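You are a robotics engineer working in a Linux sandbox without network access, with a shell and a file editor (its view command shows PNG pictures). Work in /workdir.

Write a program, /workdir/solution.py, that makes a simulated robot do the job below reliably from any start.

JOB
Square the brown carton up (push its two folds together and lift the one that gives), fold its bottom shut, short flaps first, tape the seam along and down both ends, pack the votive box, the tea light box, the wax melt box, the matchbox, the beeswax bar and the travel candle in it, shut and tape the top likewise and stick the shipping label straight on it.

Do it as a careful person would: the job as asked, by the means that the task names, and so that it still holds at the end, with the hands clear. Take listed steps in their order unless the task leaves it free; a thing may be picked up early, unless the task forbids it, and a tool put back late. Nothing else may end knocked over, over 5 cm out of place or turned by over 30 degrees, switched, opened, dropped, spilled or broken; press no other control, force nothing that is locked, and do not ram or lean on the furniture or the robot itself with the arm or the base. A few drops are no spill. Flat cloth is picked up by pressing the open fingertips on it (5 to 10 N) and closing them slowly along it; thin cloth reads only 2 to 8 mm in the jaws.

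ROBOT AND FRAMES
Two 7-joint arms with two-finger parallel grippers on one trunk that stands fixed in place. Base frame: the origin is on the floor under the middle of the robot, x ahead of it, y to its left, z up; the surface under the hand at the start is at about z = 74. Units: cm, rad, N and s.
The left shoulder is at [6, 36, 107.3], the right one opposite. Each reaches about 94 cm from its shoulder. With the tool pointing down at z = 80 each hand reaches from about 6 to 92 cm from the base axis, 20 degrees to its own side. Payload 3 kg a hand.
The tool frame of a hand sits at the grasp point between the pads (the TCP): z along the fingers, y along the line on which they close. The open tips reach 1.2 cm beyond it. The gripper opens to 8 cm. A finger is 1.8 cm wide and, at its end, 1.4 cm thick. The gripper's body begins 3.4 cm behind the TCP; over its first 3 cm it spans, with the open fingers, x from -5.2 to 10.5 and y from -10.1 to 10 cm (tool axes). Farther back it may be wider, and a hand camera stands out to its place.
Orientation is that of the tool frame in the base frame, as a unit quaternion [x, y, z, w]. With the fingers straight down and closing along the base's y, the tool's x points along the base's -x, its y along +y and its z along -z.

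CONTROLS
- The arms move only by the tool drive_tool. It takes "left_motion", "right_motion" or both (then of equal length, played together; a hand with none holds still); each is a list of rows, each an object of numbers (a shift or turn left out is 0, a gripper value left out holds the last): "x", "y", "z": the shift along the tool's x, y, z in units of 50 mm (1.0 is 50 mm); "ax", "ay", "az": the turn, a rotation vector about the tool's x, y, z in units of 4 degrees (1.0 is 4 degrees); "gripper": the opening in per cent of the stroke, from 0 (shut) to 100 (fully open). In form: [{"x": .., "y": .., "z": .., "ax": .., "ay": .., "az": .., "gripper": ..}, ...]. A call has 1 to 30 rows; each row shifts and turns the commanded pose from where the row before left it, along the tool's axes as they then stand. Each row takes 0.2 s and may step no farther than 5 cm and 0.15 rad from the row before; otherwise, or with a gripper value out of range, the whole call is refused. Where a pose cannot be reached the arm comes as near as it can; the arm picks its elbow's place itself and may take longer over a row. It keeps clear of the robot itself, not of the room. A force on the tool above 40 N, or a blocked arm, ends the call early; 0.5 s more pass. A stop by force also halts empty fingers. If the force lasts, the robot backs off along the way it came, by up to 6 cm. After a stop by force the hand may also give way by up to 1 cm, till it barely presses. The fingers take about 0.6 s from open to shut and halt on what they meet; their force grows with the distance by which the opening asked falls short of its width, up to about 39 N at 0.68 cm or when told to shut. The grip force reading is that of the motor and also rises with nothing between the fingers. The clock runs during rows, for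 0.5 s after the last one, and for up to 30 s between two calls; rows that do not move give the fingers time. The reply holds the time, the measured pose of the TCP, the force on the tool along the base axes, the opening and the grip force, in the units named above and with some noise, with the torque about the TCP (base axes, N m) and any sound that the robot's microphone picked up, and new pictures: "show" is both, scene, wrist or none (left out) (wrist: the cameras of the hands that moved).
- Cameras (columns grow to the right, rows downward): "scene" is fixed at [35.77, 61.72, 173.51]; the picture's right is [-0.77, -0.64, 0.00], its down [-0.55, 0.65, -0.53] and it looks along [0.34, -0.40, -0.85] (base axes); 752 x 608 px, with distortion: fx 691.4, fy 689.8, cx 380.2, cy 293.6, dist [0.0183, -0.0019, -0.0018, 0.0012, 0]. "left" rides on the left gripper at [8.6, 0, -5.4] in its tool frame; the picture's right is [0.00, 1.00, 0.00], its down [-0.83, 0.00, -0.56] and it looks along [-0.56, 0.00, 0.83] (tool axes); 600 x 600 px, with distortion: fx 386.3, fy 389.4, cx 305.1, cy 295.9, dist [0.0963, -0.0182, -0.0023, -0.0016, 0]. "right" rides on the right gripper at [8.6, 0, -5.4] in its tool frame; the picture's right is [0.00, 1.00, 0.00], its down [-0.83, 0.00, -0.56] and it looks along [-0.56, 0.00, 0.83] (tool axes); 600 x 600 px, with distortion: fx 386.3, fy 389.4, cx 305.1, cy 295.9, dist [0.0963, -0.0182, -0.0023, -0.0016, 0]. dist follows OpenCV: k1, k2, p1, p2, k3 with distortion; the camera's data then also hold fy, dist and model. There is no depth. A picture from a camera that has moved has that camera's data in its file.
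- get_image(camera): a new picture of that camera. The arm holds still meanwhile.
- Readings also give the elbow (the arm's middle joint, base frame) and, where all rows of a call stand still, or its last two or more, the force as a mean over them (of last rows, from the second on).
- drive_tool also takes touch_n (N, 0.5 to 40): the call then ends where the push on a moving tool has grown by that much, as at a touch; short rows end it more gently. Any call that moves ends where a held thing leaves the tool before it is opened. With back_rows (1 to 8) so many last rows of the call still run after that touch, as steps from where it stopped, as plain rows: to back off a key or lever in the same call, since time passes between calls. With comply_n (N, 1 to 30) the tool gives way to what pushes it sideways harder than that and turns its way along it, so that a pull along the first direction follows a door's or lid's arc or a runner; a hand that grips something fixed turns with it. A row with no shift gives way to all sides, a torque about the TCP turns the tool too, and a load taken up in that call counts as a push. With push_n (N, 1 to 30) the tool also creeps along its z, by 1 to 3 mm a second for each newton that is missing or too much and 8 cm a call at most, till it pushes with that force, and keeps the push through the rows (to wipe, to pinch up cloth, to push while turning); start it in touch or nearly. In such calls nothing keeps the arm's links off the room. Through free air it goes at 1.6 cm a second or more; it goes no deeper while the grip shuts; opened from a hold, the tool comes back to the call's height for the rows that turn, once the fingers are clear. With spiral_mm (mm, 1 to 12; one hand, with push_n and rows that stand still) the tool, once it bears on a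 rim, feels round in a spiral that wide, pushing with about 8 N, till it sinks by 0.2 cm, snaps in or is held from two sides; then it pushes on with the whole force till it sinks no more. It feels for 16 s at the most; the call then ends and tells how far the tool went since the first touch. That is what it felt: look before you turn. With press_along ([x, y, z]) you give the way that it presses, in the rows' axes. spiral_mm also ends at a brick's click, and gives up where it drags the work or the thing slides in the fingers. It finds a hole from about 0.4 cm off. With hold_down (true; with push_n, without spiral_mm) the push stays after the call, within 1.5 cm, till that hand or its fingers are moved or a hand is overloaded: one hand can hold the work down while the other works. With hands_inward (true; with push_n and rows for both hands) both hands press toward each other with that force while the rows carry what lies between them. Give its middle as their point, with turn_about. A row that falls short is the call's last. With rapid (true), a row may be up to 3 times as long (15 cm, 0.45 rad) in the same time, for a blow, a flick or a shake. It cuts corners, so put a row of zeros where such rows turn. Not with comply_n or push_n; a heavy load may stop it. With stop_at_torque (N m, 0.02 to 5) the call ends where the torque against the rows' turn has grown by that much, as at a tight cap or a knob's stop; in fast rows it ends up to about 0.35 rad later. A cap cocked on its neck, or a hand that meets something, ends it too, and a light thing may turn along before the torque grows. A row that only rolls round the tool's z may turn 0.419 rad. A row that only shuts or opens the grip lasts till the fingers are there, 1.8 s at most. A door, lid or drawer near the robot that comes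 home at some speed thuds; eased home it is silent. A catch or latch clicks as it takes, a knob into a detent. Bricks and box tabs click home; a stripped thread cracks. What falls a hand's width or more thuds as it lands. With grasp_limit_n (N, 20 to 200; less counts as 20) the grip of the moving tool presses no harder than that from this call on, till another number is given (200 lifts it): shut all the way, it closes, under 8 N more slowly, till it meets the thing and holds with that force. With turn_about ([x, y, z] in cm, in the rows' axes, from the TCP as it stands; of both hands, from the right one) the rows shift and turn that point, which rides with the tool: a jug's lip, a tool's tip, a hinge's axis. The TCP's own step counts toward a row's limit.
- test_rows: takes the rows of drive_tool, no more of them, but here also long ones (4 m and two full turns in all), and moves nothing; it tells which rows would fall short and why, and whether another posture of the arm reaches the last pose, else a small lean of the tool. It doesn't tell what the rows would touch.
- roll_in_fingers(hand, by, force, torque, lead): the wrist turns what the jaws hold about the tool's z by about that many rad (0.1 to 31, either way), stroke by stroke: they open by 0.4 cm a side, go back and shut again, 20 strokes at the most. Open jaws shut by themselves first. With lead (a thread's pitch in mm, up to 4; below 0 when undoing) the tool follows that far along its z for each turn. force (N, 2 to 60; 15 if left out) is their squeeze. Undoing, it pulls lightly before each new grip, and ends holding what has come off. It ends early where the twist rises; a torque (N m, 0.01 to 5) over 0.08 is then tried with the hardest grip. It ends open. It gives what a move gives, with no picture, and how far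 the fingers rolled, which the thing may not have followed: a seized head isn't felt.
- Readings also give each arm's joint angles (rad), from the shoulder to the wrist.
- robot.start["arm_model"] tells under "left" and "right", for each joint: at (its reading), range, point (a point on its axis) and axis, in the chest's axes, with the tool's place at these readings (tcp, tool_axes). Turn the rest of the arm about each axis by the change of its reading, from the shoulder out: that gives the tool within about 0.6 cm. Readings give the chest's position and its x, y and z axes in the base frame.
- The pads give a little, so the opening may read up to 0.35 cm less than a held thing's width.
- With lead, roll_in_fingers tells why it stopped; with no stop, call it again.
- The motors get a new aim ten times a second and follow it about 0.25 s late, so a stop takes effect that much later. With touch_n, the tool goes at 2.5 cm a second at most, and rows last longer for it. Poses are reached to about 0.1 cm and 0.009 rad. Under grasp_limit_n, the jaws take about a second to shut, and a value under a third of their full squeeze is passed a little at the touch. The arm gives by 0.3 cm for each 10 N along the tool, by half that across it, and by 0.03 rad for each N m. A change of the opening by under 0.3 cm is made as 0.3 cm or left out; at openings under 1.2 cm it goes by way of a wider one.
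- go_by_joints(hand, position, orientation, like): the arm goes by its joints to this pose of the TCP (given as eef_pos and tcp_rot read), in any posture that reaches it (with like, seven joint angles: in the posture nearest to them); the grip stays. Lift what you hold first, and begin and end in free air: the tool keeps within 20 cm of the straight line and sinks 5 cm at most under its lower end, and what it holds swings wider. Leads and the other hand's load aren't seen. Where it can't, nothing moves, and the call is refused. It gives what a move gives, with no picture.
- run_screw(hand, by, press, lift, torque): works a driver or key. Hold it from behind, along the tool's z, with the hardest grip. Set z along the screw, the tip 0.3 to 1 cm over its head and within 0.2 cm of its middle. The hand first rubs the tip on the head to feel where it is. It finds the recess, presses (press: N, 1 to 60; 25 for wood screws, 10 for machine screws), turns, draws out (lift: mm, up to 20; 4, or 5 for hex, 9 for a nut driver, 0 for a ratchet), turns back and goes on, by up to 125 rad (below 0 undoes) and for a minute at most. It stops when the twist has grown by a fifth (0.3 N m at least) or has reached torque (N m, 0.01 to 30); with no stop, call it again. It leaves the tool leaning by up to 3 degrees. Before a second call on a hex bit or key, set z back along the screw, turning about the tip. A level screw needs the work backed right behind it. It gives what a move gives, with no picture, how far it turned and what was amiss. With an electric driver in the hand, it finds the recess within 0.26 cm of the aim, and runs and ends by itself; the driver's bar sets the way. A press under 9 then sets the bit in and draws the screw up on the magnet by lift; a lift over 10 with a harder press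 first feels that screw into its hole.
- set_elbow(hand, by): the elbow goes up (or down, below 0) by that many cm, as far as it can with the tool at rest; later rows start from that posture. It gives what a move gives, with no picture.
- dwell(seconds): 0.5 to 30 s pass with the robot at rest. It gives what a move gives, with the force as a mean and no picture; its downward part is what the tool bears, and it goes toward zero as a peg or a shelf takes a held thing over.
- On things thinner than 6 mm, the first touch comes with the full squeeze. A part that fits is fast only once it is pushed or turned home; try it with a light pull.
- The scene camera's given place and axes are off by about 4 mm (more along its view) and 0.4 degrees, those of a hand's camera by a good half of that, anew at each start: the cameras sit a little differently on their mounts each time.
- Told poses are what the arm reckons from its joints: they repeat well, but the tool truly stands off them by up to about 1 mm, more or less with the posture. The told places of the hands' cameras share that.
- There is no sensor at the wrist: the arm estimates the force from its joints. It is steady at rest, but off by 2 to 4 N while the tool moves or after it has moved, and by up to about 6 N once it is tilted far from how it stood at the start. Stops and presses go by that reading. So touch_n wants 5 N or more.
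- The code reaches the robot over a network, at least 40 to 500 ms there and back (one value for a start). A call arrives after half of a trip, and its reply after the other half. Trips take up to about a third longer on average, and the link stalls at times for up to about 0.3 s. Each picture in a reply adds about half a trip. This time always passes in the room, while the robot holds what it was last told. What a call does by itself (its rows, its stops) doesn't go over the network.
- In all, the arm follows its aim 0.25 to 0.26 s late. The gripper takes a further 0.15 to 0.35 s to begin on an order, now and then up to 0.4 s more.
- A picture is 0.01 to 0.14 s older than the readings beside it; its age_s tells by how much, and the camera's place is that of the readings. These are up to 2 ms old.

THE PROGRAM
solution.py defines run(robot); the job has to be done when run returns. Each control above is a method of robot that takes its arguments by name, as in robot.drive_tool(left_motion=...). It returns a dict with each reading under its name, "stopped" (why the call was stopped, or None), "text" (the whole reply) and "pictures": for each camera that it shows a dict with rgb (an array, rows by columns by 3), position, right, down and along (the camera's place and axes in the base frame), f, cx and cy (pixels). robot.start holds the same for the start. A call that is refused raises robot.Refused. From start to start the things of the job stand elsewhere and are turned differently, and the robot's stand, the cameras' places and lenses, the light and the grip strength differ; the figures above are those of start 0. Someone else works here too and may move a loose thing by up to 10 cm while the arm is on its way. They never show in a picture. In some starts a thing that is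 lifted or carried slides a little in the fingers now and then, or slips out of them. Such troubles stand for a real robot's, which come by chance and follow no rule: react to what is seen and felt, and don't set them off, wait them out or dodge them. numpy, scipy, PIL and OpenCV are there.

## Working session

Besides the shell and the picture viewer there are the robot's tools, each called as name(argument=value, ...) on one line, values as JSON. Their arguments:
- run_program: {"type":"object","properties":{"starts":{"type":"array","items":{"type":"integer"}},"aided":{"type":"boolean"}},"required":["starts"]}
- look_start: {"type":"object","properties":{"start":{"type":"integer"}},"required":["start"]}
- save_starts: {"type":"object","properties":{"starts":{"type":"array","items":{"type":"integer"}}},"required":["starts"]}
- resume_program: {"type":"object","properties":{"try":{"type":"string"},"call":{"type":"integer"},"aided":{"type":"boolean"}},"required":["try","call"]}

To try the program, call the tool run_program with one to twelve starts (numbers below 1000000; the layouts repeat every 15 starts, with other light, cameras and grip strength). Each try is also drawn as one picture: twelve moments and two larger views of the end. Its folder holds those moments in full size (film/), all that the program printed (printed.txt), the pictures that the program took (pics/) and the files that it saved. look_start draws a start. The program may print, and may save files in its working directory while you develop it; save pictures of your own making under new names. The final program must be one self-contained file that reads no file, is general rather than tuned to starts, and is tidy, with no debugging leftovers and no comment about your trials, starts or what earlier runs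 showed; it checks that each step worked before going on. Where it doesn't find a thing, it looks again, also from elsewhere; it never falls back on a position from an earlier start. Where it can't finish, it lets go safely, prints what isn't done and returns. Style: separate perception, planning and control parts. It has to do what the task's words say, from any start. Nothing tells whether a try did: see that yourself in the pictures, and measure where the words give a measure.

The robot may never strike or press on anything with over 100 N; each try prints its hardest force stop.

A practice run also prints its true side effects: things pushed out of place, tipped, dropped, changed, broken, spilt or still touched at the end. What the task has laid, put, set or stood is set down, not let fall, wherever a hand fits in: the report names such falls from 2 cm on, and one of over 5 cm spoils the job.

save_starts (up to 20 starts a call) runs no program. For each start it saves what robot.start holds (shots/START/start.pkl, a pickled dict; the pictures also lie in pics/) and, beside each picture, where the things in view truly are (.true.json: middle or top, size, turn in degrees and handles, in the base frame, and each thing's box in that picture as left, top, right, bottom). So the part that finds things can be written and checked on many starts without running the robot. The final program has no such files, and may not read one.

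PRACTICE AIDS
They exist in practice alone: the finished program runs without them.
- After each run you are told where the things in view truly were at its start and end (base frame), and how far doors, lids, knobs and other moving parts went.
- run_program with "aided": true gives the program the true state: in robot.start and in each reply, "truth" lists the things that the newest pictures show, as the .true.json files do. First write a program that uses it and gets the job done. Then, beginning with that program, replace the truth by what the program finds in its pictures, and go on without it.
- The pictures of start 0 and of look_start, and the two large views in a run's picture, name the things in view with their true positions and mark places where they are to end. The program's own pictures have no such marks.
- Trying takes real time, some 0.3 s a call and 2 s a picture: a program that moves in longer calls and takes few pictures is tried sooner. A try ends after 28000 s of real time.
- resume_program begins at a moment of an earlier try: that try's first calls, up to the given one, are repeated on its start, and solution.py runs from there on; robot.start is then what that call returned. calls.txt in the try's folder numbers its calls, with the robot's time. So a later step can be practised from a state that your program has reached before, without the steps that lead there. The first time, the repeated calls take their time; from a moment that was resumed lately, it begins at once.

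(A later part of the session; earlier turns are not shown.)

```bash
cd /workdir/dev; cat e_job.py
```

```text
from d_control import *  #D
from b_see import *  #D


# ======================================================================================================================
# The job: look, plan, act, and check each step
# ======================================================================================================================

GOODS_LOOKS = [((56, 44, 120), (72, 44)), ((58, 22, 116), (78, 22)), ((58, 62, 116), (76, 60)),
               ((70, 46, 114), (78, 36)), ((44, 36, 114), (62, 36)), ((58, 12, 118), (72, -4))]
CARTON_LOOKS = [((54, 14, 122), (72, 7)), ((52, 28, 120), (70, 18)), ((58, 6, 118), (74, -4))]
TOOL_LOOKS = [((56, -26, 120), (74, -26)), ((60, -42, 114), (78, -38)), ((58, -12, 116), (76, -18)), ((48, -34, 114), (68, -30)),
              ((78, -18, 108), (80, 10))]


class Job:
    """What is known of the table, and the steps that change it."""

    def __init__(self, robot):
        self.arms = Arms(robot)
        self.white, self.goods, self.packed = {}, {}, []
        self.carton = self.gun = self.gun_place = self.gun_seat = self.gun_slid = self.feeder = self.station = self.table_end = None
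        self.held = self.load = self.put_back = None
        self.taped = self.carton_disturbed = False

    # Looking ----------------------------------------------------------------------------------------------------------

    def view(self, hand):
        reply = self.arms.picture(hand)
        view = View(reply, hand, self.white.get(hand))
        self.white[hand] = view.white
        keep(reply, hand, view)  #D
        return view

    def look(self, hand, eye, target):
        self.arms.rise(106, [hand])
        self.arms.jump(hand, eye_pose(eye, (*target, TABLE)[:3]))
        return self.view(hand)

    def park(self, hand):
        self.arms.rise(106, [hand])
        self.arms.jump(hand, PARK[hand])

    def gun_parts(self):
        return [self.gun.carry(part) for part in GUN_PARTS] if self.gun else []

    def loose_parts(self):
        return self.gun_parts() + [pose.carry(good_shape(name)) for name, pose in self.goods.items()]

    def held_parts(self):
        return [self.arms.pose(LEFT).carry(self.load)] if self.held else []

    def lookalikes(self):
        """What has a colour like that of card, or hides it."""
        return self.gun_parts()[1:2] + self.held_parts() + [pose.carry(good_shape(name)) for name, pose in self.goods.items() if name in (CANDLE, BEESWAX)]

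    def note_goods(self, view):
        """Update the places of the goods that this view shows, and give their names. One in another's place is mistaken for it."""
        names = [name for name in SLOTS if name not in self.packed and name != self.held]
        found = find_goods(view, names, self.gun_parts() + self.carton_cover() + self.held_parts())
        unseen = [pose for name, pose in self.goods.items() if name not in found]
        found = {name: pose for name, pose in found.items() if all(np.linalg.norm(pose.p - other.p) > 2.8 for other in unseen)}
        self.goods.update(found)
        return set(found)

    def carton_cover(self):
        return self.carton.parts() if isinstance(self.carton, StandingCarton) else []

    def find_goods(self, names):
        missing = set(names)
        for eye, target in GOODS_LOOKS:
            missing -= self.note_goods(self.look(LEFT, eye, target))
            if not missing:
                return
        for name in missing:
            self.goods.pop(name, None)
        raise Failed(f"the {' and the '.join(sorted(missing))} cannot be found")

    def find_gun(self):
        for eye, target in TOOL_LOOKS:
            gun, quality = fit_gun(self.look(RIGHT, eye, target), self.gun, self.carton_cover())
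            cmp_flat("red tape gun", gun, quality)  #D
            if quality > 0.55:
                self.gun = gun
                return
        raise Failed("the tape gun cannot be found")

    def find_label(self):
        for eye, target in TOOL_LOOKS:
            label, quality = fit_label(self.look(RIGHT, eye, target))
            cmp_flat("shipping label", label, quality)  #D
            if quality > 0.8:
                return label
        raise Failed("the label cannot be found")

    def find_carton(self, guess, offsets=((-20, 22), (-24, 19), (-8, 28)), hands=HANDS):
        """Fit the carton to views from both sides, and from other places if it does not fit."""
        standing = isinstance(guess, StandingCarton)
        middle = guess.rim.p if standing else guess.middle
        for x, y in offsets:
            eyes = {hand: (max(middle[0] + x, 40), np.clip(middle[1], 0, 16) + SIDE[hand] * y, max(middle[2] + 23, 112)) for hand in hands}
            views = [self.look(hand, eye, middle - 3 * Z) for hand, eye in eyes.items()]
            carton, quality = (fit_standing_carton(views, guess, self.lookalikes()) if standing
                               else fit_lying_carton(views, guess, self.lookalikes()))
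            cmp_carton(carton, quality, views)  #D
            if quality > 0.5 and carton.values[0] > TABLE_EDGE:
                self.carton, self.carton_disturbed, self.taped = carton, False, standing and seam_taped(views, carton.top)
                return carton
        raise Failed("the carton is not where or as it should be")

    def confirm_carton(self, hands=HANDS):
        """From just above the carton: has anybody moved it since it was looked at?"""
        share = agreement([self.view(hand) for hand in hands], self.carton.parts(), self.lookalikes())
        if share < 0.8: say(f"confirm {share:.2f}")  #D
        if share < 0.2:
            raise Failed("the carton has moved")

    # Trying again -----------------------------------------------------------------------------------------------------

    def let_go(self, hands=HANDS):
        """Put back what is held, and take the hands clear."""
        arms, put_back, self.put_back = self.arms, self.put_back, None
        for hand in hands:
            arms.forget_aim(hand)
        try:
            if put_back:
                put_back()
        except Failed as why:
            print(f"Could not put it back: {why}")
            failed(self)  #D
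        self.held = None
        for hand in hands:
            if arms.aim[hand].p[2] < 105:
                arms.set_jaw(hand, min(arms.jaw(hand) + 1.5, 8))
                arms.follow({hand: [arms.aim[hand].backed(4)]}, step=1)
        with contextlib.suppress(Stopped):
            arms.rise(108, hands)

    def persist(self, step, *arguments, tries=3, hands=HANDS):
        """Do a step that begins by looking and ends by checking, anew where it fails."""
        for _ in range(tries - 1):
            try:
                return step(*arguments)
            except Failed as why:
                print(f"Trying again: {why}")
                failed(self)  #D
                self.let_go(hands)
        return step(*arguments)

    # The goods --------------------------------------------------------------------------------------------------------

    def free_level(self):
        """The height above which nothing on the left half of the table is in the way."""
        return max(np.vstack(self.carton.parts())[:, 2].max(), TABLE + SIZE[VOTIVE][2]) + 2.5

    def check_goods(self, *needed):
        """From close by: are the goods where they were seen?"""
        before = dict(self.goods)
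        seen = self.note_goods(self.view(LEFT))
        for name in needed: cmp_flat(name, self.goods[name] if name in seen else None, 0)  #D
        if set(needed) - seen or any(np.linalg.norm(self.goods[n].p - before[n].p) > 2.2 for n in seen & set(before)):
            raise Failed("the goods are not where they were seen")

    def pick(self, name, grip):
        """Hover over the good, look at it once more, and take it."""
        arms, good = self.arms, self.goods[name]
        hover = (good * grip).backed(8).opened(8)
        high = hover.at_height(max(hover.p[2], self.free_level() + 4, 90))
        high = high.shifted(max(0, 2 - spare_reach(LEFT, high)) * unit(SHOULDER[LEFT] - high.p))
        arms.rise(high.p[2], [LEFT])
        arms.swing({LEFT: [high, hover]})
        self.check_goods(name)
        turn = 0 if name == CANDLE else wrap(self.goods[name].yaw - good.yaw, 90 if name == VOTIVE else 180)
        self.goods[name] = Pose.level(*self.goods[name].p, good.yaw + turn)
        grasp = self.goods[name] * grip
        self.held, self.load, self.put_back = name, grip.local(good_shape(name)), lambda: self.drop_off(grasp.opened(None))
        grasp_good(arms, name, grasp)

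    def carry(self, goal):
        self.arms.travel({LEFT: carrying_way(self.arms.aim[LEFT], goal, self.load, self.free_level())}, step=3, turn=6)

    def drop_off(self, grasp):
        """Take the good that is in the fingers back to where it stood."""
        if holds(self.arms, self.held):
            if np.linalg.norm((self.arms.aim[LEFT].p - grasp.p)[:2]) > 4:
                self.carry(grasp)
            set_down(self.arms, self.held, grasp)

    def move_good(self, name, grip, place):
        self.pick(name, grip)
        goal = (place * grip).opened(None)
        self.carry(goal)
        self.check_goods()
        set_down(self.arms, name, goal)
        self.held, self.put_back, self.goods[name] = None, None, place
        self.arms.move(LEFT, self.arms.aim[LEFT].backed(6), step=1.5)

    def packing_obstacles(self):
        return cloud(self.carton_cover() or StandingCarton(True, *self.station.p[:2], 0, 90, 0, -58, 0, -58).parts())

    def plan_fetch(self, awkward):
        """The move of one good that brings those named nearer to being ready for packing."""
        present, reserved = cloud(self.carton.parts() + self.gun_parts()), self.packing_obstacles()
        if not self.carton_cover():
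            brace = [brace_pose(self.carton).carry(box(*corners)) for corners in hand_boxes(0)[:3]]
            reserved = np.vstack([reserved, cloud(self.carton.shifted(4 * self.carton.across).parts() + brace)])
        return plan_fetch(awkward, self.goods, present, reserved, self.table_end)

    def lay_out_goods(self):
        """While the carton is still flat, fetch the goods that the hand could not get at once it stands."""
        for _ in range(8):
            hidden = hidden_goods(self.goods, self.packing_obstacles())
            fetch = hidden and self.plan_fetch(hidden)
            if not fetch:
                return
            try:
                self.move_good(*fetch)
            except Failed as why:
                print(f"Trying again: {why}")
                failed(self)  #D
                self.let_go()
            self.find_goods(SLOTS)

    def make_room(self, carton, lane):
        """Fetch the goods away that stand where the left hand is to brace the carton."""
        for name in list(self.goods):
            fetch = brace_room(carton, lane, goods_cloud({name: self.goods[name]})) < 0.1 and self.plan_fetch([name])
            if fetch:
                say(f"room {name}")  #D
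                self.move_good(*fetch)
                self.park(LEFT)

    def ready_grip(self, name):
        """The grip that takes the good for packing, once it or its neighbours have been moved to allow one."""
        for _ in range(5):
            self.find_goods([name])
            merit, grip = packing_grip(name, self.goods[name], np.vstack([self.packing_obstacles(), goods_cloud(self.goods, name)]))
            if merit > 0:
                return grip
            fetch = self.plan_fetch([name])
            if not fetch:
                break
            self.move_good(*fetch)
        raise Failed(f"there is no way to take the {name}")

    def pack_good(self, name):
        arms = self.arms
        if self.carton_disturbed:
            self.find_carton(self.carton)
            self.park(RIGHT)
        self.pick(name, self.ready_grip(name))
        goal = (slot_pose(self.carton, name) * grip_on(name, *SLOTS[name][2:])).opened(None)
        try:
            self.carry(goal)
            self.confirm_carton([LEFT])
            set_down(arms, name, goal, feel=name != TEA)
        except Failed as why:
            failed(self)  #D
            arms.forget_aim(LEFT)
            self.carton_disturbed, lost = True, "left the tool" in str(why) or not holds(arms, name)
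            if not lost or np.linalg.norm((arms.aim[LEFT].p - goal.p)[:2]) > 3:
                raise
            print(f"The {name} has slipped into the carton: {why}")
        self.held, self.put_back = None, None
        self.packed.append(name)
        del self.goods[name]
        if name == TEA:
            self.carton_disturbed = True
            push_aside(arms, self.carton.floor)
        arms.shift(LEFT, 4 * Z, step=1)
        arms.rise(101, [LEFT])
        see_packed(self, name)  #D

    def pack(self):
        self.persist(self.flare)
        self.park(RIGHT)
        for name in SLOTS:
            self.persist(self.pack_good, name, tries=4)

    # The carton -------------------------------------------------------------------------------------------------------

    def survey(self):
        self.find_gun()
        self.gun_place, self.feeder = self.gun, self.find_label().carry(FEEDER)
        self.park(RIGHT)
        self.table_end = find_table_end(self.look(LEFT, *GOODS_LOOKS[0]))
        self.find_goods(SLOTS)
        self.table_end = max(self.table_end, *(good.p[1] + 3 for good in self.goods.values()))
        say(f"end {self.table_end:.1f}")  #D
        for eye, target in CARTON_LOOKS:
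            view = self.look(LEFT, eye, target)
            guess = find_flat_carton(view)
            carton, quality = fit_lying_carton([view], guess, self.lookalikes(), flat=True) if guess else (None, 0.0)
            cmp_carton(carton, quality, [view]) if guess else None  #D
            if quality > 0.6:
                self.carton, self.station = carton, plan_station(self.gun, cloud(self.gun_parts()))
                return
        raise Failed("the carton cannot be found")

    def open_up(self):
        carton = self.find_carton(self.carton)
        for _ in range(2):
            if carton.skew < 6 and plan_lane(carton, cloud(self.loose_parts()))[1] < 0.7:
                by = plan_drag(carton, cloud(self.loose_parts()))
                say(f"drag {by[:2]}")  #D
                drag_flat_carton(self.arms, carton, by)
                carton = self.find_carton(carton.shifted(by))
        if carton.skew < 25:
            lane = plan_lane(carton, cloud(self.loose_parts()))[2]
            by = plan_opening_shift(carton, lane, cloud(self.loose_parts()))
            self.make_room(carton.shifted(by, 35), lane)
            self.arms.swing({hand: [pose.shifted(22 * Z), pose.shifted(12 * Z)] for hand, pose in fold_fingers(carton, lane).items()})
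            self.confirm_carton()
            open_folds(self.arms, carton, fold_fingers(carton, lane), by)
            if self.find_carton(carton.shifted(by, 38)).skew < 25:
                raise Failed("the carton did not open")

    def square(self):
        if self.carton.skew < 25:
            self.persist(self.open_up)
        elif self.find_carton(self.carton).skew < 25:
            raise Failed("the carton has fallen flat")
        if self.carton.skew < 70:
            lane = plan_creasing_lane(self.carton, cloud(self.loose_parts()))
            self.make_room(self.carton, lane)
            set_creases(self.arms, self.carton, lane, self.confirm_carton)
            if self.find_carton(self.carton.shifted(0, 83)).skew < 70:
                raise Failed("the carton does not stay square")

    def stand(self):
        if isinstance(self.carton, LyingCarton):
            carton, self.station = self.find_carton(self.carton), plan_station(self.gun, cloud(self.loose_parts()))
            self.park(LEFT)
            stand_up(self.arms, carton, self.station, self.confirm_carton)
            self.carton = StandingCarton(False, *self.station.p[:2], 0, carton.skew, 0, 0, 0, 0)
        self.find_carton(self.carton)

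    def shut(self):
        """Shut the upper end, which the left hand then holds down."""
        carton = self.find_carton(self.carton)
        long = carton.flaps[[LEFT_FLAP, RIGHT_FLAP]]
        if min(long) > 72:
            return hold_seam(self.arms, carton.top)
        if max(long) < 20:
            fold_short_flaps(self.arms, carton, self.confirm_carton)
            carton = self.find_carton(carton.with_flaps(78, long.mean()))
            if min(carton.flaps[[FAR_FLAP, NEAR_FLAP]]) < 45:
                raise Failed("a short flap did not stay down")
        shut_long_flaps(self.arms, carton, self.confirm_carton)
        carton = self.find_carton(carton.with_flaps(90, 90), ((-4, 30), (4, 28), (-10, 32)), [RIGHT])
        if min(carton.flaps[[LEFT_FLAP, RIGHT_FLAP]]) < 70:
            raise Failed("a long flap is not shut")

    def refit_gun(self, view):
        gun, quality = fit_gun(view, self.gun, self.carton_cover())
        cmp_flat("red tape gun", gun, quality)  #D
        if quality < 0.5 or gun.apart(self.gun) > 2.5:
            raise Failed("the tape gun is not where it was seen")
        self.gun = gun

    def bring_gun_back(self, obstacles):
        """Carry a stray gun to its place, or else tow it to where its handle can be taken."""
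        arms, (x, y, _) = self.arms, self.gun.p
        self.refit_gun(self.look(RIGHT, (min(x, 77), min(y - 22, -18), 108), self.gun.p))
        merit, grip = carrying_grip(self.gun, self.gun_place, obstacles)
        say(f"stray {self.gun.p[0]:.0f},{self.gun.p[1]:.0f},{self.gun.yaw:.0f} m{merit:.1f}")  #D
        if merit < 0:
            return tow_gun(arms, plan_tow(self.gun, self.gun_place, obstacles))
        grasp, goal = gun_grasp(self.gun, grip), gun_grasp(self.gun_place, grip).opened(None)
        arms.swing({RIGHT: [grasp.shifted(28 * Z), grasp.shifted(10 * Z)]})
        take_gun(arms, grasp)
        self.put_back = lambda: lay_gun_down(arms, arms.aim[RIGHT].at_height(goal.p[2]))
        carry_gun(arms, goal, self.carton.rim.p[1] - 34)
        lay_gun_down(arms, goal)
        self.put_back = None

    def tidy_gun(self, leeway=4):
        """See to it that the gun lies at its place, or within `leeway` of it and ready to be taken."""
        for _ in range(5):
            self.find_gun()
            off = self.gun.apart(self.gun_place)
            obstacles = np.vstack([cloud([*self.carton.parts(), self.feeder]), goods_cloud(self.goods)])
            if off < 4 or off < leeway and judge_grip(gun_grasp(self.gun).opened(6), obstacles, RIGHT) > 0:
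                return
            self.bring_gun_back(obstacles)
        raise Failed("the tape gun does not get back to its place")

    def pick_gun(self):
        self.tidy_gun(14)
        grasp = gun_grasp(self.gun).opened(8)
        self.arms.swing({RIGHT: [grasp.shifted(28 * Z), grasp.shifted(13 * Z)]})
        self.refit_gun(self.view(RIGHT))
        take_gun(self.arms, gun_grasp(self.gun).opened(6))
        self.gun_seat = fit_gun_seat(self.view(RIGHT), self.arms.pose(RIGHT))[0]
        self.gun_slid, self.put_back = np.zeros(4), self.put_gun_back

    def gun_slide(self):
        """How far the gun has slid and turned in the fingers since it was taken. Turned far, its handle covers the lens."""
        if self.arms.jaw(RIGHT) < 1.5:
            raise Failed("the gun has slipped out of the fingers")
        seat, quality = fit_gun_seat(self.view(RIGHT), self.arms.pose(RIGHT), self.gun_seat)
        self.gun_slid = seat - self.gun_seat if quality > 0.7 else np.r_[self.gun_slid[:3], -25]
        if abs(self.gun_slid[0]) > 0.5 or abs(self.gun_slid[3]) > 2: say(f"slide{self.gun_slid[0]:.1f},{self.gun_slid[3]:.0f}q{quality:.1f}")  #D
        return self.gun_slid

    def put_gun_back(self):
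        return_gun(self.arms, self.gun_place, gun_grip(self.gun_slide()), self.carton.top)
        lay_gun_down(self.arms, gun_grasp(self.gun_place, gun_grip(self.gun_slide() * [1, 1, 1, 0])))
        self.gun, self.put_back = self.gun_place, None

    def bring_gun(self):
        """Bring the gun to the far wall, held about as it was taken."""
        self.pick_gun()
        taping = Taping(self.arms, self.carton.top)
        taping.approach()
        taping.allow_for(self.gun_slide())
        return taping

    def shut_and_tape(self):
        self.shut()
        self.persist(self.bring_gun, tries=5, hands=[RIGHT]).lay()
        try:
            self.put_gun_back()
        except Failed as why:
            print(f"Trying again: {why}")
            failed(self)  #D
            self.let_go([RIGHT])
        self.arms.shift(LEFT, 4 * Z, step=1)
        if min(self.find_carton(self.carton).flaps[[LEFT_FLAP, RIGHT_FLAP]]) < 72 or not self.taped:
            raise Failed("the tape does not hold the flaps")

    def turn_upright(self):
        if not self.carton.upright:
            self.station = plan_station(self.gun, cloud(self.loose_parts()))
            turn_over(self.arms, self.find_carton(self.carton), self.station, self.confirm_carton)
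            self.carton = StandingCarton(True, *self.station.p[:2], 0, 90, 0, 0, 0, 0)
        self.find_carton(self.carton)
        if self.taped:
            self.carton = StandingCarton(False, *self.carton.values[:4], 90, 90, 90, 90)
            raise Failed("the carton still stands bottom up")

    def flare(self):
        carton = self.find_carton(self.carton)
        flare_long_flaps(self.arms, carton, self.confirm_carton)
        if max(self.find_carton(carton.with_flaps(0, -58)).flaps[[LEFT_FLAP, RIGHT_FLAP]]) > -40:
            raise Failed("the long flaps do not stay out of the way")

    def pick_label(self, place):
        arms, label = self.arms, self.find_label()
        pinch = label_pinch(label)
        hover = pinch.shifted(17 * Z - 8 * label.R[:, 0])
        for posture in LABEL_POSTURES:
            arms.jump(RIGHT, hover, posture)
            if arms.reaches(RIGHT, [pinch.shifted(-5 * label.R[:, 0]), pinch, hover, laying_pose(place, 58), laying_pose(place, 14)]):
                break
        seen, quality = fit_label(self.view(RIGHT))
        cmp_flat("shipping label", seen, quality)  #D
        if quality < 0.6 or seen.apart(label) > 2.5:
            raise Failed("the label is not where it was seen")
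        take_label(arms, between(label, seen, 0.5))

    def put_label_on(self):
        arms, top = self.arms, self.find_carton(self.carton).top
        place = top * LABEL_PLACE
        arms.swing({LEFT: [Pose(top.at(0, 14, 16), tool_axes(-Z, top.R[:, 1]), 8)]})
        hold_left_flap(arms, top)
        self.pick_label(place)
        self.view(RIGHT)  #D
        for lowest, shift in ((14, 0), (12, 0.6), (11.5, -0.3)):
            stick_label(arms, place.shifted(shift * top.R[:, 1]), lowest)
            stuck, quality = fit_label(self.view(RIGHT), place.p[2])
            if quality > 0.5 and stuck.apart(place) < 6:
                break
            print("Trying again: the label has stayed on the finger")
        else:
            raise Failed("the label does not come off the finger")
        smooth_label(arms, between(place, stuck, 0.5))
        arms.shift(LEFT, 4 * Z, step=1)
        self.park(LEFT)

    def check_label(self):
        place = self.carton.top * LABEL_PLACE
        for eye in (place.at(-14, -8, 28), place.at(-6, -16, 28), place.at(-18, 2, 30)):
            stuck, quality = fit_label(self.look(RIGHT, eye, place.p), place.p[2])
            cmp_flat("shipping label", stuck, quality); say(f"label off {place.local(stuck.p).round(1)} {stuck.yaw - place.yaw:.1f}" if stuck else "")  #D
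            if quality > 0.6 and stuck.apart(place) < 3:
                return
        raise Failed("the label does not lie straight on the carton")


def run(robot):
    job = Job(robot)
    steps = [("find the things", job.survey, 2),
             ("lay the goods out", job.lay_out_goods, 2),
             ("square the carton up", job.square, 3),
             ("stand it bottom up", job.stand, 3),
             ("shut and tape the bottom", job.shut_and_tape, 3),
             ("put the tape gun aside", job.tidy_gun, 3),
             ("turn the carton over", job.turn_upright, 3),
             ("pack the goods", job.pack, 1),
             ("shut and tape the top", job.shut_and_tape, 3),
             ("stick the label on", job.put_label_on, 3),
             ("get the label straight", job.check_label, 1),
             ("put the tape gun back", job.tidy_gun, 3)]
    steps = restore(job, steps)  #D
    for done, (what, step, tries) in enumerate(steps):
        if stage(job, what): return  #D
        try:
            job.persist(step, tries=tries)
        except Failed as why:
            failed(job)  #D
            print(f"Stopped: {why}. Not done: {'; '.join(what for what, _, _ in steps[done:])}.")
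            job.let_go()
            return
    job.park(RIGHT)
    print("The carton is packed, taped and labelled.")
```

```bash
cd /workdir/dev; sed -n 1,330p d_control.py
```

```text
from c_plan import *  #D
from b_see import reported_pose  #D
from dbg2 import *  #D


# ======================================================================================================================
# Control: pose-level moves on top of the robot's controls, and the skills that are made of them
# ======================================================================================================================

class Arms:
    """Both hands. `aim` is the pose that each was last told, from which the next rows start."""

    def __init__(self, robot):
        self.robot, self.reply, self.sounds = robot, robot.start, []
        self.aim = {hand: self.pose(hand) for hand in HANDS}

    def call(self, control, **arguments):
        """Call a control of the robot and note what the microphone picked up."""
        try:
            reply = getattr(self.robot, control)(**arguments)
        except self.robot.Refused as why:
            raise Stopped(f"{control} was refused: {why}") from why
        finally:  #D
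            count(control)  #D
        for line in reply["text"].splitlines():
            if line.startswith("heard:"):
                self.sounds += line[len("heard:"):].replace(",", " ").split()
        return reply

    def pose(self, hand):
        return reported_pose(self.reply, hand)

    def force(self, hand):
        return np.array(self.reply[hand + "_force"], float)

    def torque(self, hand):
        return np.array(self.reply[hand + "_torque"], float)

    def jaw(self, hand):
        return self.reply[hand + "_gripper_width"]

    def grip_force(self, hand):
        return self.reply[hand + "_finger_force"]

    def heard(self):
        """The sounds since this was last asked."""
        sounds, self.sounds = self.sounds, []
        return sounds

    def picture(self, hand):
        """A new picture, together with the latest readings."""
        return {**self.reply, **self.call("get_image", camera=hand)}

    def forget_aim(self, hand):
        self.aim[hand] = self.pose(hand)

    def _rows(self, hand, poses):
        rows, last = [], self.aim[hand]
        for pose in poses:
            shift = last.local(pose.p) / 5
            spin = Rotation.from_matrix(last.R.T @ pose.R).as_rotvec() / math.radians(4)
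            row = dict(zip(("x", "y", "z", "ax", "ay", "az"), map(float, np.r_[shift, spin])))
            if pose.jaw is not None:
                row["gripper"] = float(np.clip(pose.jaw * 12.5, 0, 100))
            rows.append(row)
            last = pose
        return rows

    def _fill(self, ways, step, turn):
        """Subdivide the hands' waypoints alike, so that no row is longer than asked."""
        filled, last = {hand: [] for hand in ways}, dict(self.aim)
        for k in range(max(map(len, ways.values()))):
            goal = {hand: way[min(k, len(way) - 1)] for hand, way in ways.items()}
            rows = max(math.ceil(max(np.linalg.norm(goal[h].p - last[h].p) / step,
                                     turn_between(last[h].R, goal[h].R) / turn, 1) - 1e-6) for h in ways)
            for hand in ways:
                filled[hand] += [between(last[hand], goal[hand], (i + 1) / rows) for i in range(rows)]
            last = goal
        return filled

    def follow(self, ways, step=4.0, turn=7.5, **options):
        """Drive each hand through its waypoints; gives why that ended early, or None."""
        ways = self._fill(ways, step, turn)
        for first in range(0, max(map(len, ways.values())), 30):
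            part = {hand: way[first:first + 30] for hand, way in ways.items()}
            self.reply = self.call("drive_tool", **{h + "_motion": self._rows(h, w) for h, w in part.items()}, **options)
            why = self.reply["stopped"] or next((line for line in self.reply["text"].splitlines() if "out of reach" in line), None)
            for hand, way in part.items():
                self.aim[hand] = self.pose(hand) if why or "push_n" in options else way[-1].opened(None)
            if why:
                note(self, why)  #D
                return why
        return None

    def drive(self, ways, **options):
        """As follow, where an early end is a failure."""
        why = self.follow(ways, **options)
        if why:
            raise Stopped(why)

    def move(self, hand, *poses, **options):
        self.drive({hand: list(poses)}, **options)

    def shift(self, hand, by, **options):
        self.move(hand, self.aim[hand].shifted(by), **options)

    def press(self, hand, poses, force, toward, **options):
        """Follow the poses while pushing in a base-frame direction."""
        along = [float(v) for v in self.aim[hand].R.T @ unit(toward)]
        self.move(hand, *poses, push_n=force, press_along=along, **options)

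    def travel(self, ways, **options):
        """A move through free air that ends exactly at its goals."""
        self.drive(ways, **options)
        for hand in ways:
            self.forget_aim(hand)
        off = {hand: way[-1:] for hand, way in ways.items() if way[-1].apart(self.aim[hand]) > 0.2}
        if off:
            self.drive(off)
        for hand, way in ways.items():
            if way[-1].apart(self.pose(hand)) > 1:
                self.forget_aim(hand)
                raise Stopped(f"the {hand} hand does not reach {np.round(way[-1].p)}")

    def swing(self, ways, **options):
        """As travel, with the wrists turning toward the first waypoints the way that they can."""
        self.travel({hand: swing_over(hand, self.aim[hand], way[0]) + way[1:] for hand, way in ways.items()}, **options)

    def reaches(self, hand, poses):
        """Whether the arm could go through these poses from its present posture."""
        return "fall short" not in self.call("test_rows", **{hand + "_motion": self._rows(hand, poses)})["text"]

    def _go_by_joints(self, hand, pose, posture):
        try:
            self.reply = self.call("go_by_joints", hand=hand, position=pose.p.tolist(),
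                                   orientation=Rotation.from_matrix(pose.R).as_quat().tolist(), like=np.radians(posture).tolist())
        except Stopped as why:
            note(self, why)  #D
            return self.swing({hand: [pose]})
        self.forget_aim(hand)
        if self.reply["stopped"]:
            raise Stopped(self.reply["stopped"])

    def jump(self, hand, pose, posture=None):
        """Take the empty hand through high, free air to a pose, and the arm to a posture: a plain one if none is given.

        A twisted arm swings wide as it unwinds, so it does that on its own side.
        """
        if posture is None and np.degrees(np.abs(self.reply[hand + "_joint angles"]))[[2, 4]].max() > 75:
            say("~", end="")  #D
            self.follow({hand: [Pose(PARK[hand].p, self.aim[hand].R)]})
            self._go_by_joints(hand, PARK[hand], plain_posture(hand, PARK[hand]))
        self._go_by_joints(hand, pose, posture or plain_posture(hand, pose))
        if pose.jaw is not None and abs(self.jaw(hand) - pose.jaw) > 0.5:
            self.set_jaw(hand, pose.jaw)

    def set_jaw(self, hand, width, **options):
        self.follow({hand: [self.aim[hand].opened(width)]}, **options)

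    def rise(self, height, hands=HANDS):
        """Lift the hands that are below that height, and draw them in a little if they are stretched out."""
        ways = {}
        for hand in hands:
            if self.aim[hand].p[2] < height - 1:
                goal = self.aim[hand].at_height(height)
                ways[hand] = [goal.shifted(max(0, 3 - spare_reach(hand, goal)) * unit(SHOULDER[hand] - goal.p))]
        why = ways and self.follow(ways)
        if why and self.reply["stopped"]:
            raise Stopped(why)


def drag_flat_carton(arms, carton, by):
    """Slide the flat carton under the open fingertips of the left hand."""
    pose = Pose(carton.middle * [1, 1, 0] + (TABLE + 1.3 + TIP) * Z, tool_axes(-Z, -carton.axis), 8)
    arms.swing({LEFT: [pose.shifted(15 * Z), pose.shifted(0.5 * Z)]})
    arms.press(LEFT, [arms.aim[LEFT]] * 8, 14, -Z)
    arms.press(LEFT, [arms.aim[LEFT].shifted(by)], 14, -Z, step=0.5)
    arms.shift(LEFT, 3 * Z, step=1)


def open_folds(arms, carton, fingers, by):
    """Push the folds together, lift the right one, slide the carton `by`, and take its walls up to square."""
    axis, across = carton.axis, carton.across

    def raise_fold(start, end, force):
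        way = [arms.aim[RIGHT].shifted(carton.fold(skew) - carton.fold(start)) for skew in sweep(start, end, 2)]
        arms.press(RIGHT, way, force, across)
        if (arms.aim[RIGHT].p - way[-1].p) @ across > 3.5:
            raise Failed("the fold slipped off the fingers")

    def at_fold(skew):
        lane = (fingers[RIGHT].p - carton.hinge) @ axis
        return Pose(carton.fold(skew) + by + lane * axis - across + (0.6 - ramp(skew, 50, 80)) * Z, fingers[RIGHT].R)

    outside = {hand: pose.shifted(0.35 * SIDE[hand] * across) for hand, pose in fingers.items()}
    arms.travel({hand: [pose.shifted(2 * Z)] for hand, pose in outside.items()})
    arms.drive({hand: [pose] for hand, pose in outside.items()}, step=0.4)
    arms.drive({LEFT: [fingers[LEFT].shifted(-0.3 * across)], RIGHT: [fingers[RIGHT].shifted(1.3 * across)]}, step=0.5)
    skew = carton.skew
    if skew < 6:
        arms.press(RIGHT, [arms.aim[RIGHT]] * 12, 29, across)
        arms.press(RIGHT, [arms.aim[RIGHT].shifted(2 * Z)], 29, across, step=0.15)
        skew = 8.5
    raise_fold(skew, max(skew + 2, 22), 16)
    raise_fold(max(skew + 2, 22), 46, 9)
    arms.shift(LEFT, 0.3 * Z, step=0.2)
    arms.drive({hand: [arms.aim[hand].shifted(by)] for hand in HANDS}, step=1)
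    upright = arms.aim[LEFT]
    arms.move(LEFT, *[upright.turned(axis, -tilt, upright.at(-0.9, 0, TIP)).shifted(max(0, 1.8 * sin(tilt) - 0.25) * Z - 1.2 * sin(tilt) * across)
                      for tilt in sweep(0, 28, 4)])
    arms.move(RIGHT, *map(at_fold, sweep(50, 92, 2)))
    arms.move(RIGHT, *map(at_fold, sweep(92, 46, 3)))
    arms.drive({LEFT: [arms.aim[LEFT].shifted(2 * across + 6 * Z)], RIGHT: [arms.aim[RIGHT].shifted(6 * Z - 3 * across)]}, step=2)


def set_creases(arms, carton, lane, confirm):
    """Take the raised fold far over to the left, so that the walls spring back to square."""
    across, brace = carton.across, brace_pose(carton).shifted(lane * carton.axis)
    carton = carton.shifted(lane * carton.axis - 0.2 * across)

    def arc(start, end, sink):
        return [hook_pose(carton, skew, sink) for skew in sweep(start, end, 2.5)]

    def pressed(start, end, force):
        off = arms.aim[RIGHT].p - hook_pose(carton, start).p
        arms.press(RIGHT, [pose.shifted(off) for pose in arc(start, end, 0)], force, -Z)

    # The walls give at a touch, so the one fingertip first presses them down a little: then the other is sure to be under the fold.
    first = carton.skew - 9
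    hook = hook_pose(carton, first, 0.4)
    arms.swing({LEFT: [brace.shifted(22 * Z + 3 * across), brace.shifted(8 * Z + 2 * across)],
                RIGHT: [hook.shifted(16 * Z - 1.5 * across), hook.shifted(10 * Z - 1.5 * across)]})
    confirm()
    arms.drive({LEFT: [brace.shifted(0.3 * Z + 1.5 * across)], RIGHT: [hook.shifted(4 * Z - 1.2 * across)]}, step=2)
    arms.move(LEFT, brace, step=0.4)
    arms.move(RIGHT, hook.shifted(-1.2 * across), hook.shifted(-0.3 * across), step=0.5)
    arms.move(RIGHT, *[hook_pose(carton, skew, 0.4 - 0.3 * ramp(skew, first, first + 15)) for skew in sweep(first, 78, 2.5)])
    arms.press(RIGHT, [arms.aim[RIGHT]] * 6, 22, -Z)
    arms.shift(LEFT, 2.0 * across + 0.3 * Z, step=0.5)
    pressed(78, 94, 22)
    summit = arms.aim[RIGHT].p[2] + SHORT * (1 - sin(94))
    arms.move(LEFT, *[arms.aim[LEFT].shifted(by) for by in (2 * across + 6 * Z, 12 * across + 14 * Z, 24 * across + 26 * Z - 6 * X)])
    # Unbraced, the carton may slide under the push; how far the fold has sunk tells how far it has really gone over.
    for _ in range(5):
        pressed(94, 100, 22)
        sunk = summit - arms.aim[RIGHT].p[2]
        say(f"sunk{sunk:.2f}")  #D
        if sunk > 0.3:
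            break
    else:
        raise Failed("the carton slides instead of folding over")
    skew = min(90 + math.degrees(math.acos(1 - sunk / SHORT)), 118)
    say(f"slid{(arms.aim[RIGHT].p - hook_pose(carton, skew).p) @ across:.1f},{(arms.aim[RIGHT].p - hook_pose(carton, skew).p)[2]:.1f}")  #D
    off = arms.aim[RIGHT].p - hook_pose(carton, skew).p
    carton, high = carton.shifted(off @ across * across), max(off[2] - 0.2, 0)
    arms.move(RIGHT, *arc(skew, 120, 0.1 - high), *arc(120, 137, -high))
    arms.move(RIGHT, *arc(137, 110, -high), *arc(110, 95, -0.2 - high))
    arms.shift(RIGHT, Z - 2 * across, step=0.4)
    arms.shift(RIGHT, 5 * Z)


def stand_up(arms, carton, station, confirm):
    """Pinch the upper bottom flap of the lying tube, let the tube hang from it, and stand it on its top flaps."""
    axis, across, e1, e2 = carton.axis, carton.across, station.R[:, 0], station.R[:, 1]
    crease = carton.fold(carton.skew) + LONG / 2 * across + CARD / 2 * Z - DEPTH / 2 * axis
    pinch = Pose(crease - (FLAP - 1.8) * axis, tool_axes(axis, -across), 5)
    arms.swing({RIGHT: [pinch.shifted(14 * Z - 9 * axis), pinch.shifted(-6 * axis)]})
    confirm()
    arms.move(RIGHT, pinch, step=1.5)
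    arms.set_jaw(RIGHT, 0)
    arms.shift(RIGHT, 16 * Z, step=2)
    crease = station.at(-SHORT / 2 * cos(carton.skew), -SHORT / 2, FLAP + DEPTH)
    stood = Pose(crease + (FLAP - 1.8) * Z - CARD / 2 * e2, tool_axes(-Z, -e1))
    hanging = stood.turned(e1, 3, crease)
    arms.move(RIGHT, Pose(arms.aim[RIGHT].p, tool_axes(-Z, -across)), hanging.shifted(7.5 * Z), step=2, turn=6)
    arms.move(RIGHT, hanging.shifted(0.1 * Z), stood, step=0.8, turn=3)
    arms.set_jaw(RIGHT, 4)
    arms.shift(RIGHT, 8 * Z)


def fold_short_flaps(arms, carton, confirm):
    """Bend both short flaps far in, so that they stay nearly shut."""
    rim, (e1, e2, _) = carton.rim, carton.rim.R.T
    first = {LEFT: carton.flaps[FAR_FLAP] - 18, RIGHT: carton.flaps[NEAR_FLAP] - 18}

    def touch(hand, angle):
        end, tilt, yaw = (1, 14 * ramp(angle, 20, 90) - 2, 35) if hand == LEFT else (-1, 38, 30)
        R = rot(e2, end * tilt) @ tool_axes(-Z, end * (cos(yaw) * e2 + sin(yaw) * e1))
        return on_flap(rim.at(end * LONG / 2, -end * 0.8, -0.4), -end * e1, R, max(angle, first[hand]), 5.4 - ramp(angle, 10, 70))

    ready, start = {hand: touch(hand, first[hand]) for hand in HANDS}, min(first.values())
    aside = {LEFT: 18 * e2 - 3 * e1, RIGHT: -18 * e2}
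    arms.swing({hand: [pose.shifted(8 * Z + aside[hand]), pose.shifted(6 * Z)] for hand, pose in ready.items()})
    confirm()
    arms.drive({hand: [pose] for hand, pose in ready.items()}, step=2)
    arms.drive({hand: [touch(hand, angle) for angle in (*sweep(start, 135, 5), *sweep(135, 55, 6))] for hand in HANDS})
    arms.drive({LEFT: [arms.aim[LEFT].shifted(12 * Z - 2 * e1)], RIGHT: [arms.aim[RIGHT].shifted(12 * Z - 12 * e1)]})


def shut_long_flaps(arms, carton, confirm):
    """Shut the long flaps and leave the left hand holding both down.

    They would jam on the corners of the short flaps, so the left hand keeps those flat till the right flap is over them.
    """
    rim, (e1, e2, _) = carton.rim, carton.rim.R.T
    left, right = carton.flaps[[LEFT_FLAP, RIGHT_FLAP]]
    hold = Pose.placing([0, 0, TIP], rim.at(0, 3.6, -0.3), rot(e1, -4) @ tool_axes(-Z, e2), 8)
    pinch = Pose(rim.at(-LONG / 2 + 0.7, -SHORT / 2 - CARD / 2, 6), tool_axes(e1, Z))

    def rolled(angle):
        return pinch.turned(e1, -angle, rim.at(0, -SHORT / 2, 0))

    def straddle(angle, reach=4.2):
        out = -(reach if angle > 0 else FLAP) * sin(angle)
        touch = rim.at(-2, SHORT / 2 + CARD * cos(angle) + out, reach * cos(angle) + CARD * sin(angle))
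        return Pose.placing([0, 0, TIP], touch - 4 * e2, rot(e2, 18) @ tool_axes(-Z, -e1), 8)

    first = rolled(right).opened(4.5)
    arms.swing({LEFT: [hold.shifted(15 * Z)], RIGHT: [first.shifted(-9 * e1 + 10 * Z - 6 * e2), first.shifted(-7 * e1 + 3 * Z)]})
    confirm()
    if max(left, right) < 22:
        arms.move(LEFT, hold.shifted(4 * Z), hold, step=1.5)
    arms.move(RIGHT, first.shifted(-5 * e1), first, step=2)
    arms.set_jaw(RIGHT, 0)
    arms.move(RIGHT, *map(rolled, sweep(right, 50, 5)))
    ready = straddle(left).shifted(1.8 * e2)
    arms.move(LEFT, hold.shifted(12 * Z), ready.shifted(8 * Z))
    arms.move(RIGHT, *map(rolled, sweep(50, 73, 5)))
    arms.move(LEFT, ready, step=2)
    arms.move(LEFT, *map(straddle, sweep(left - 5, 72, 5)))
```

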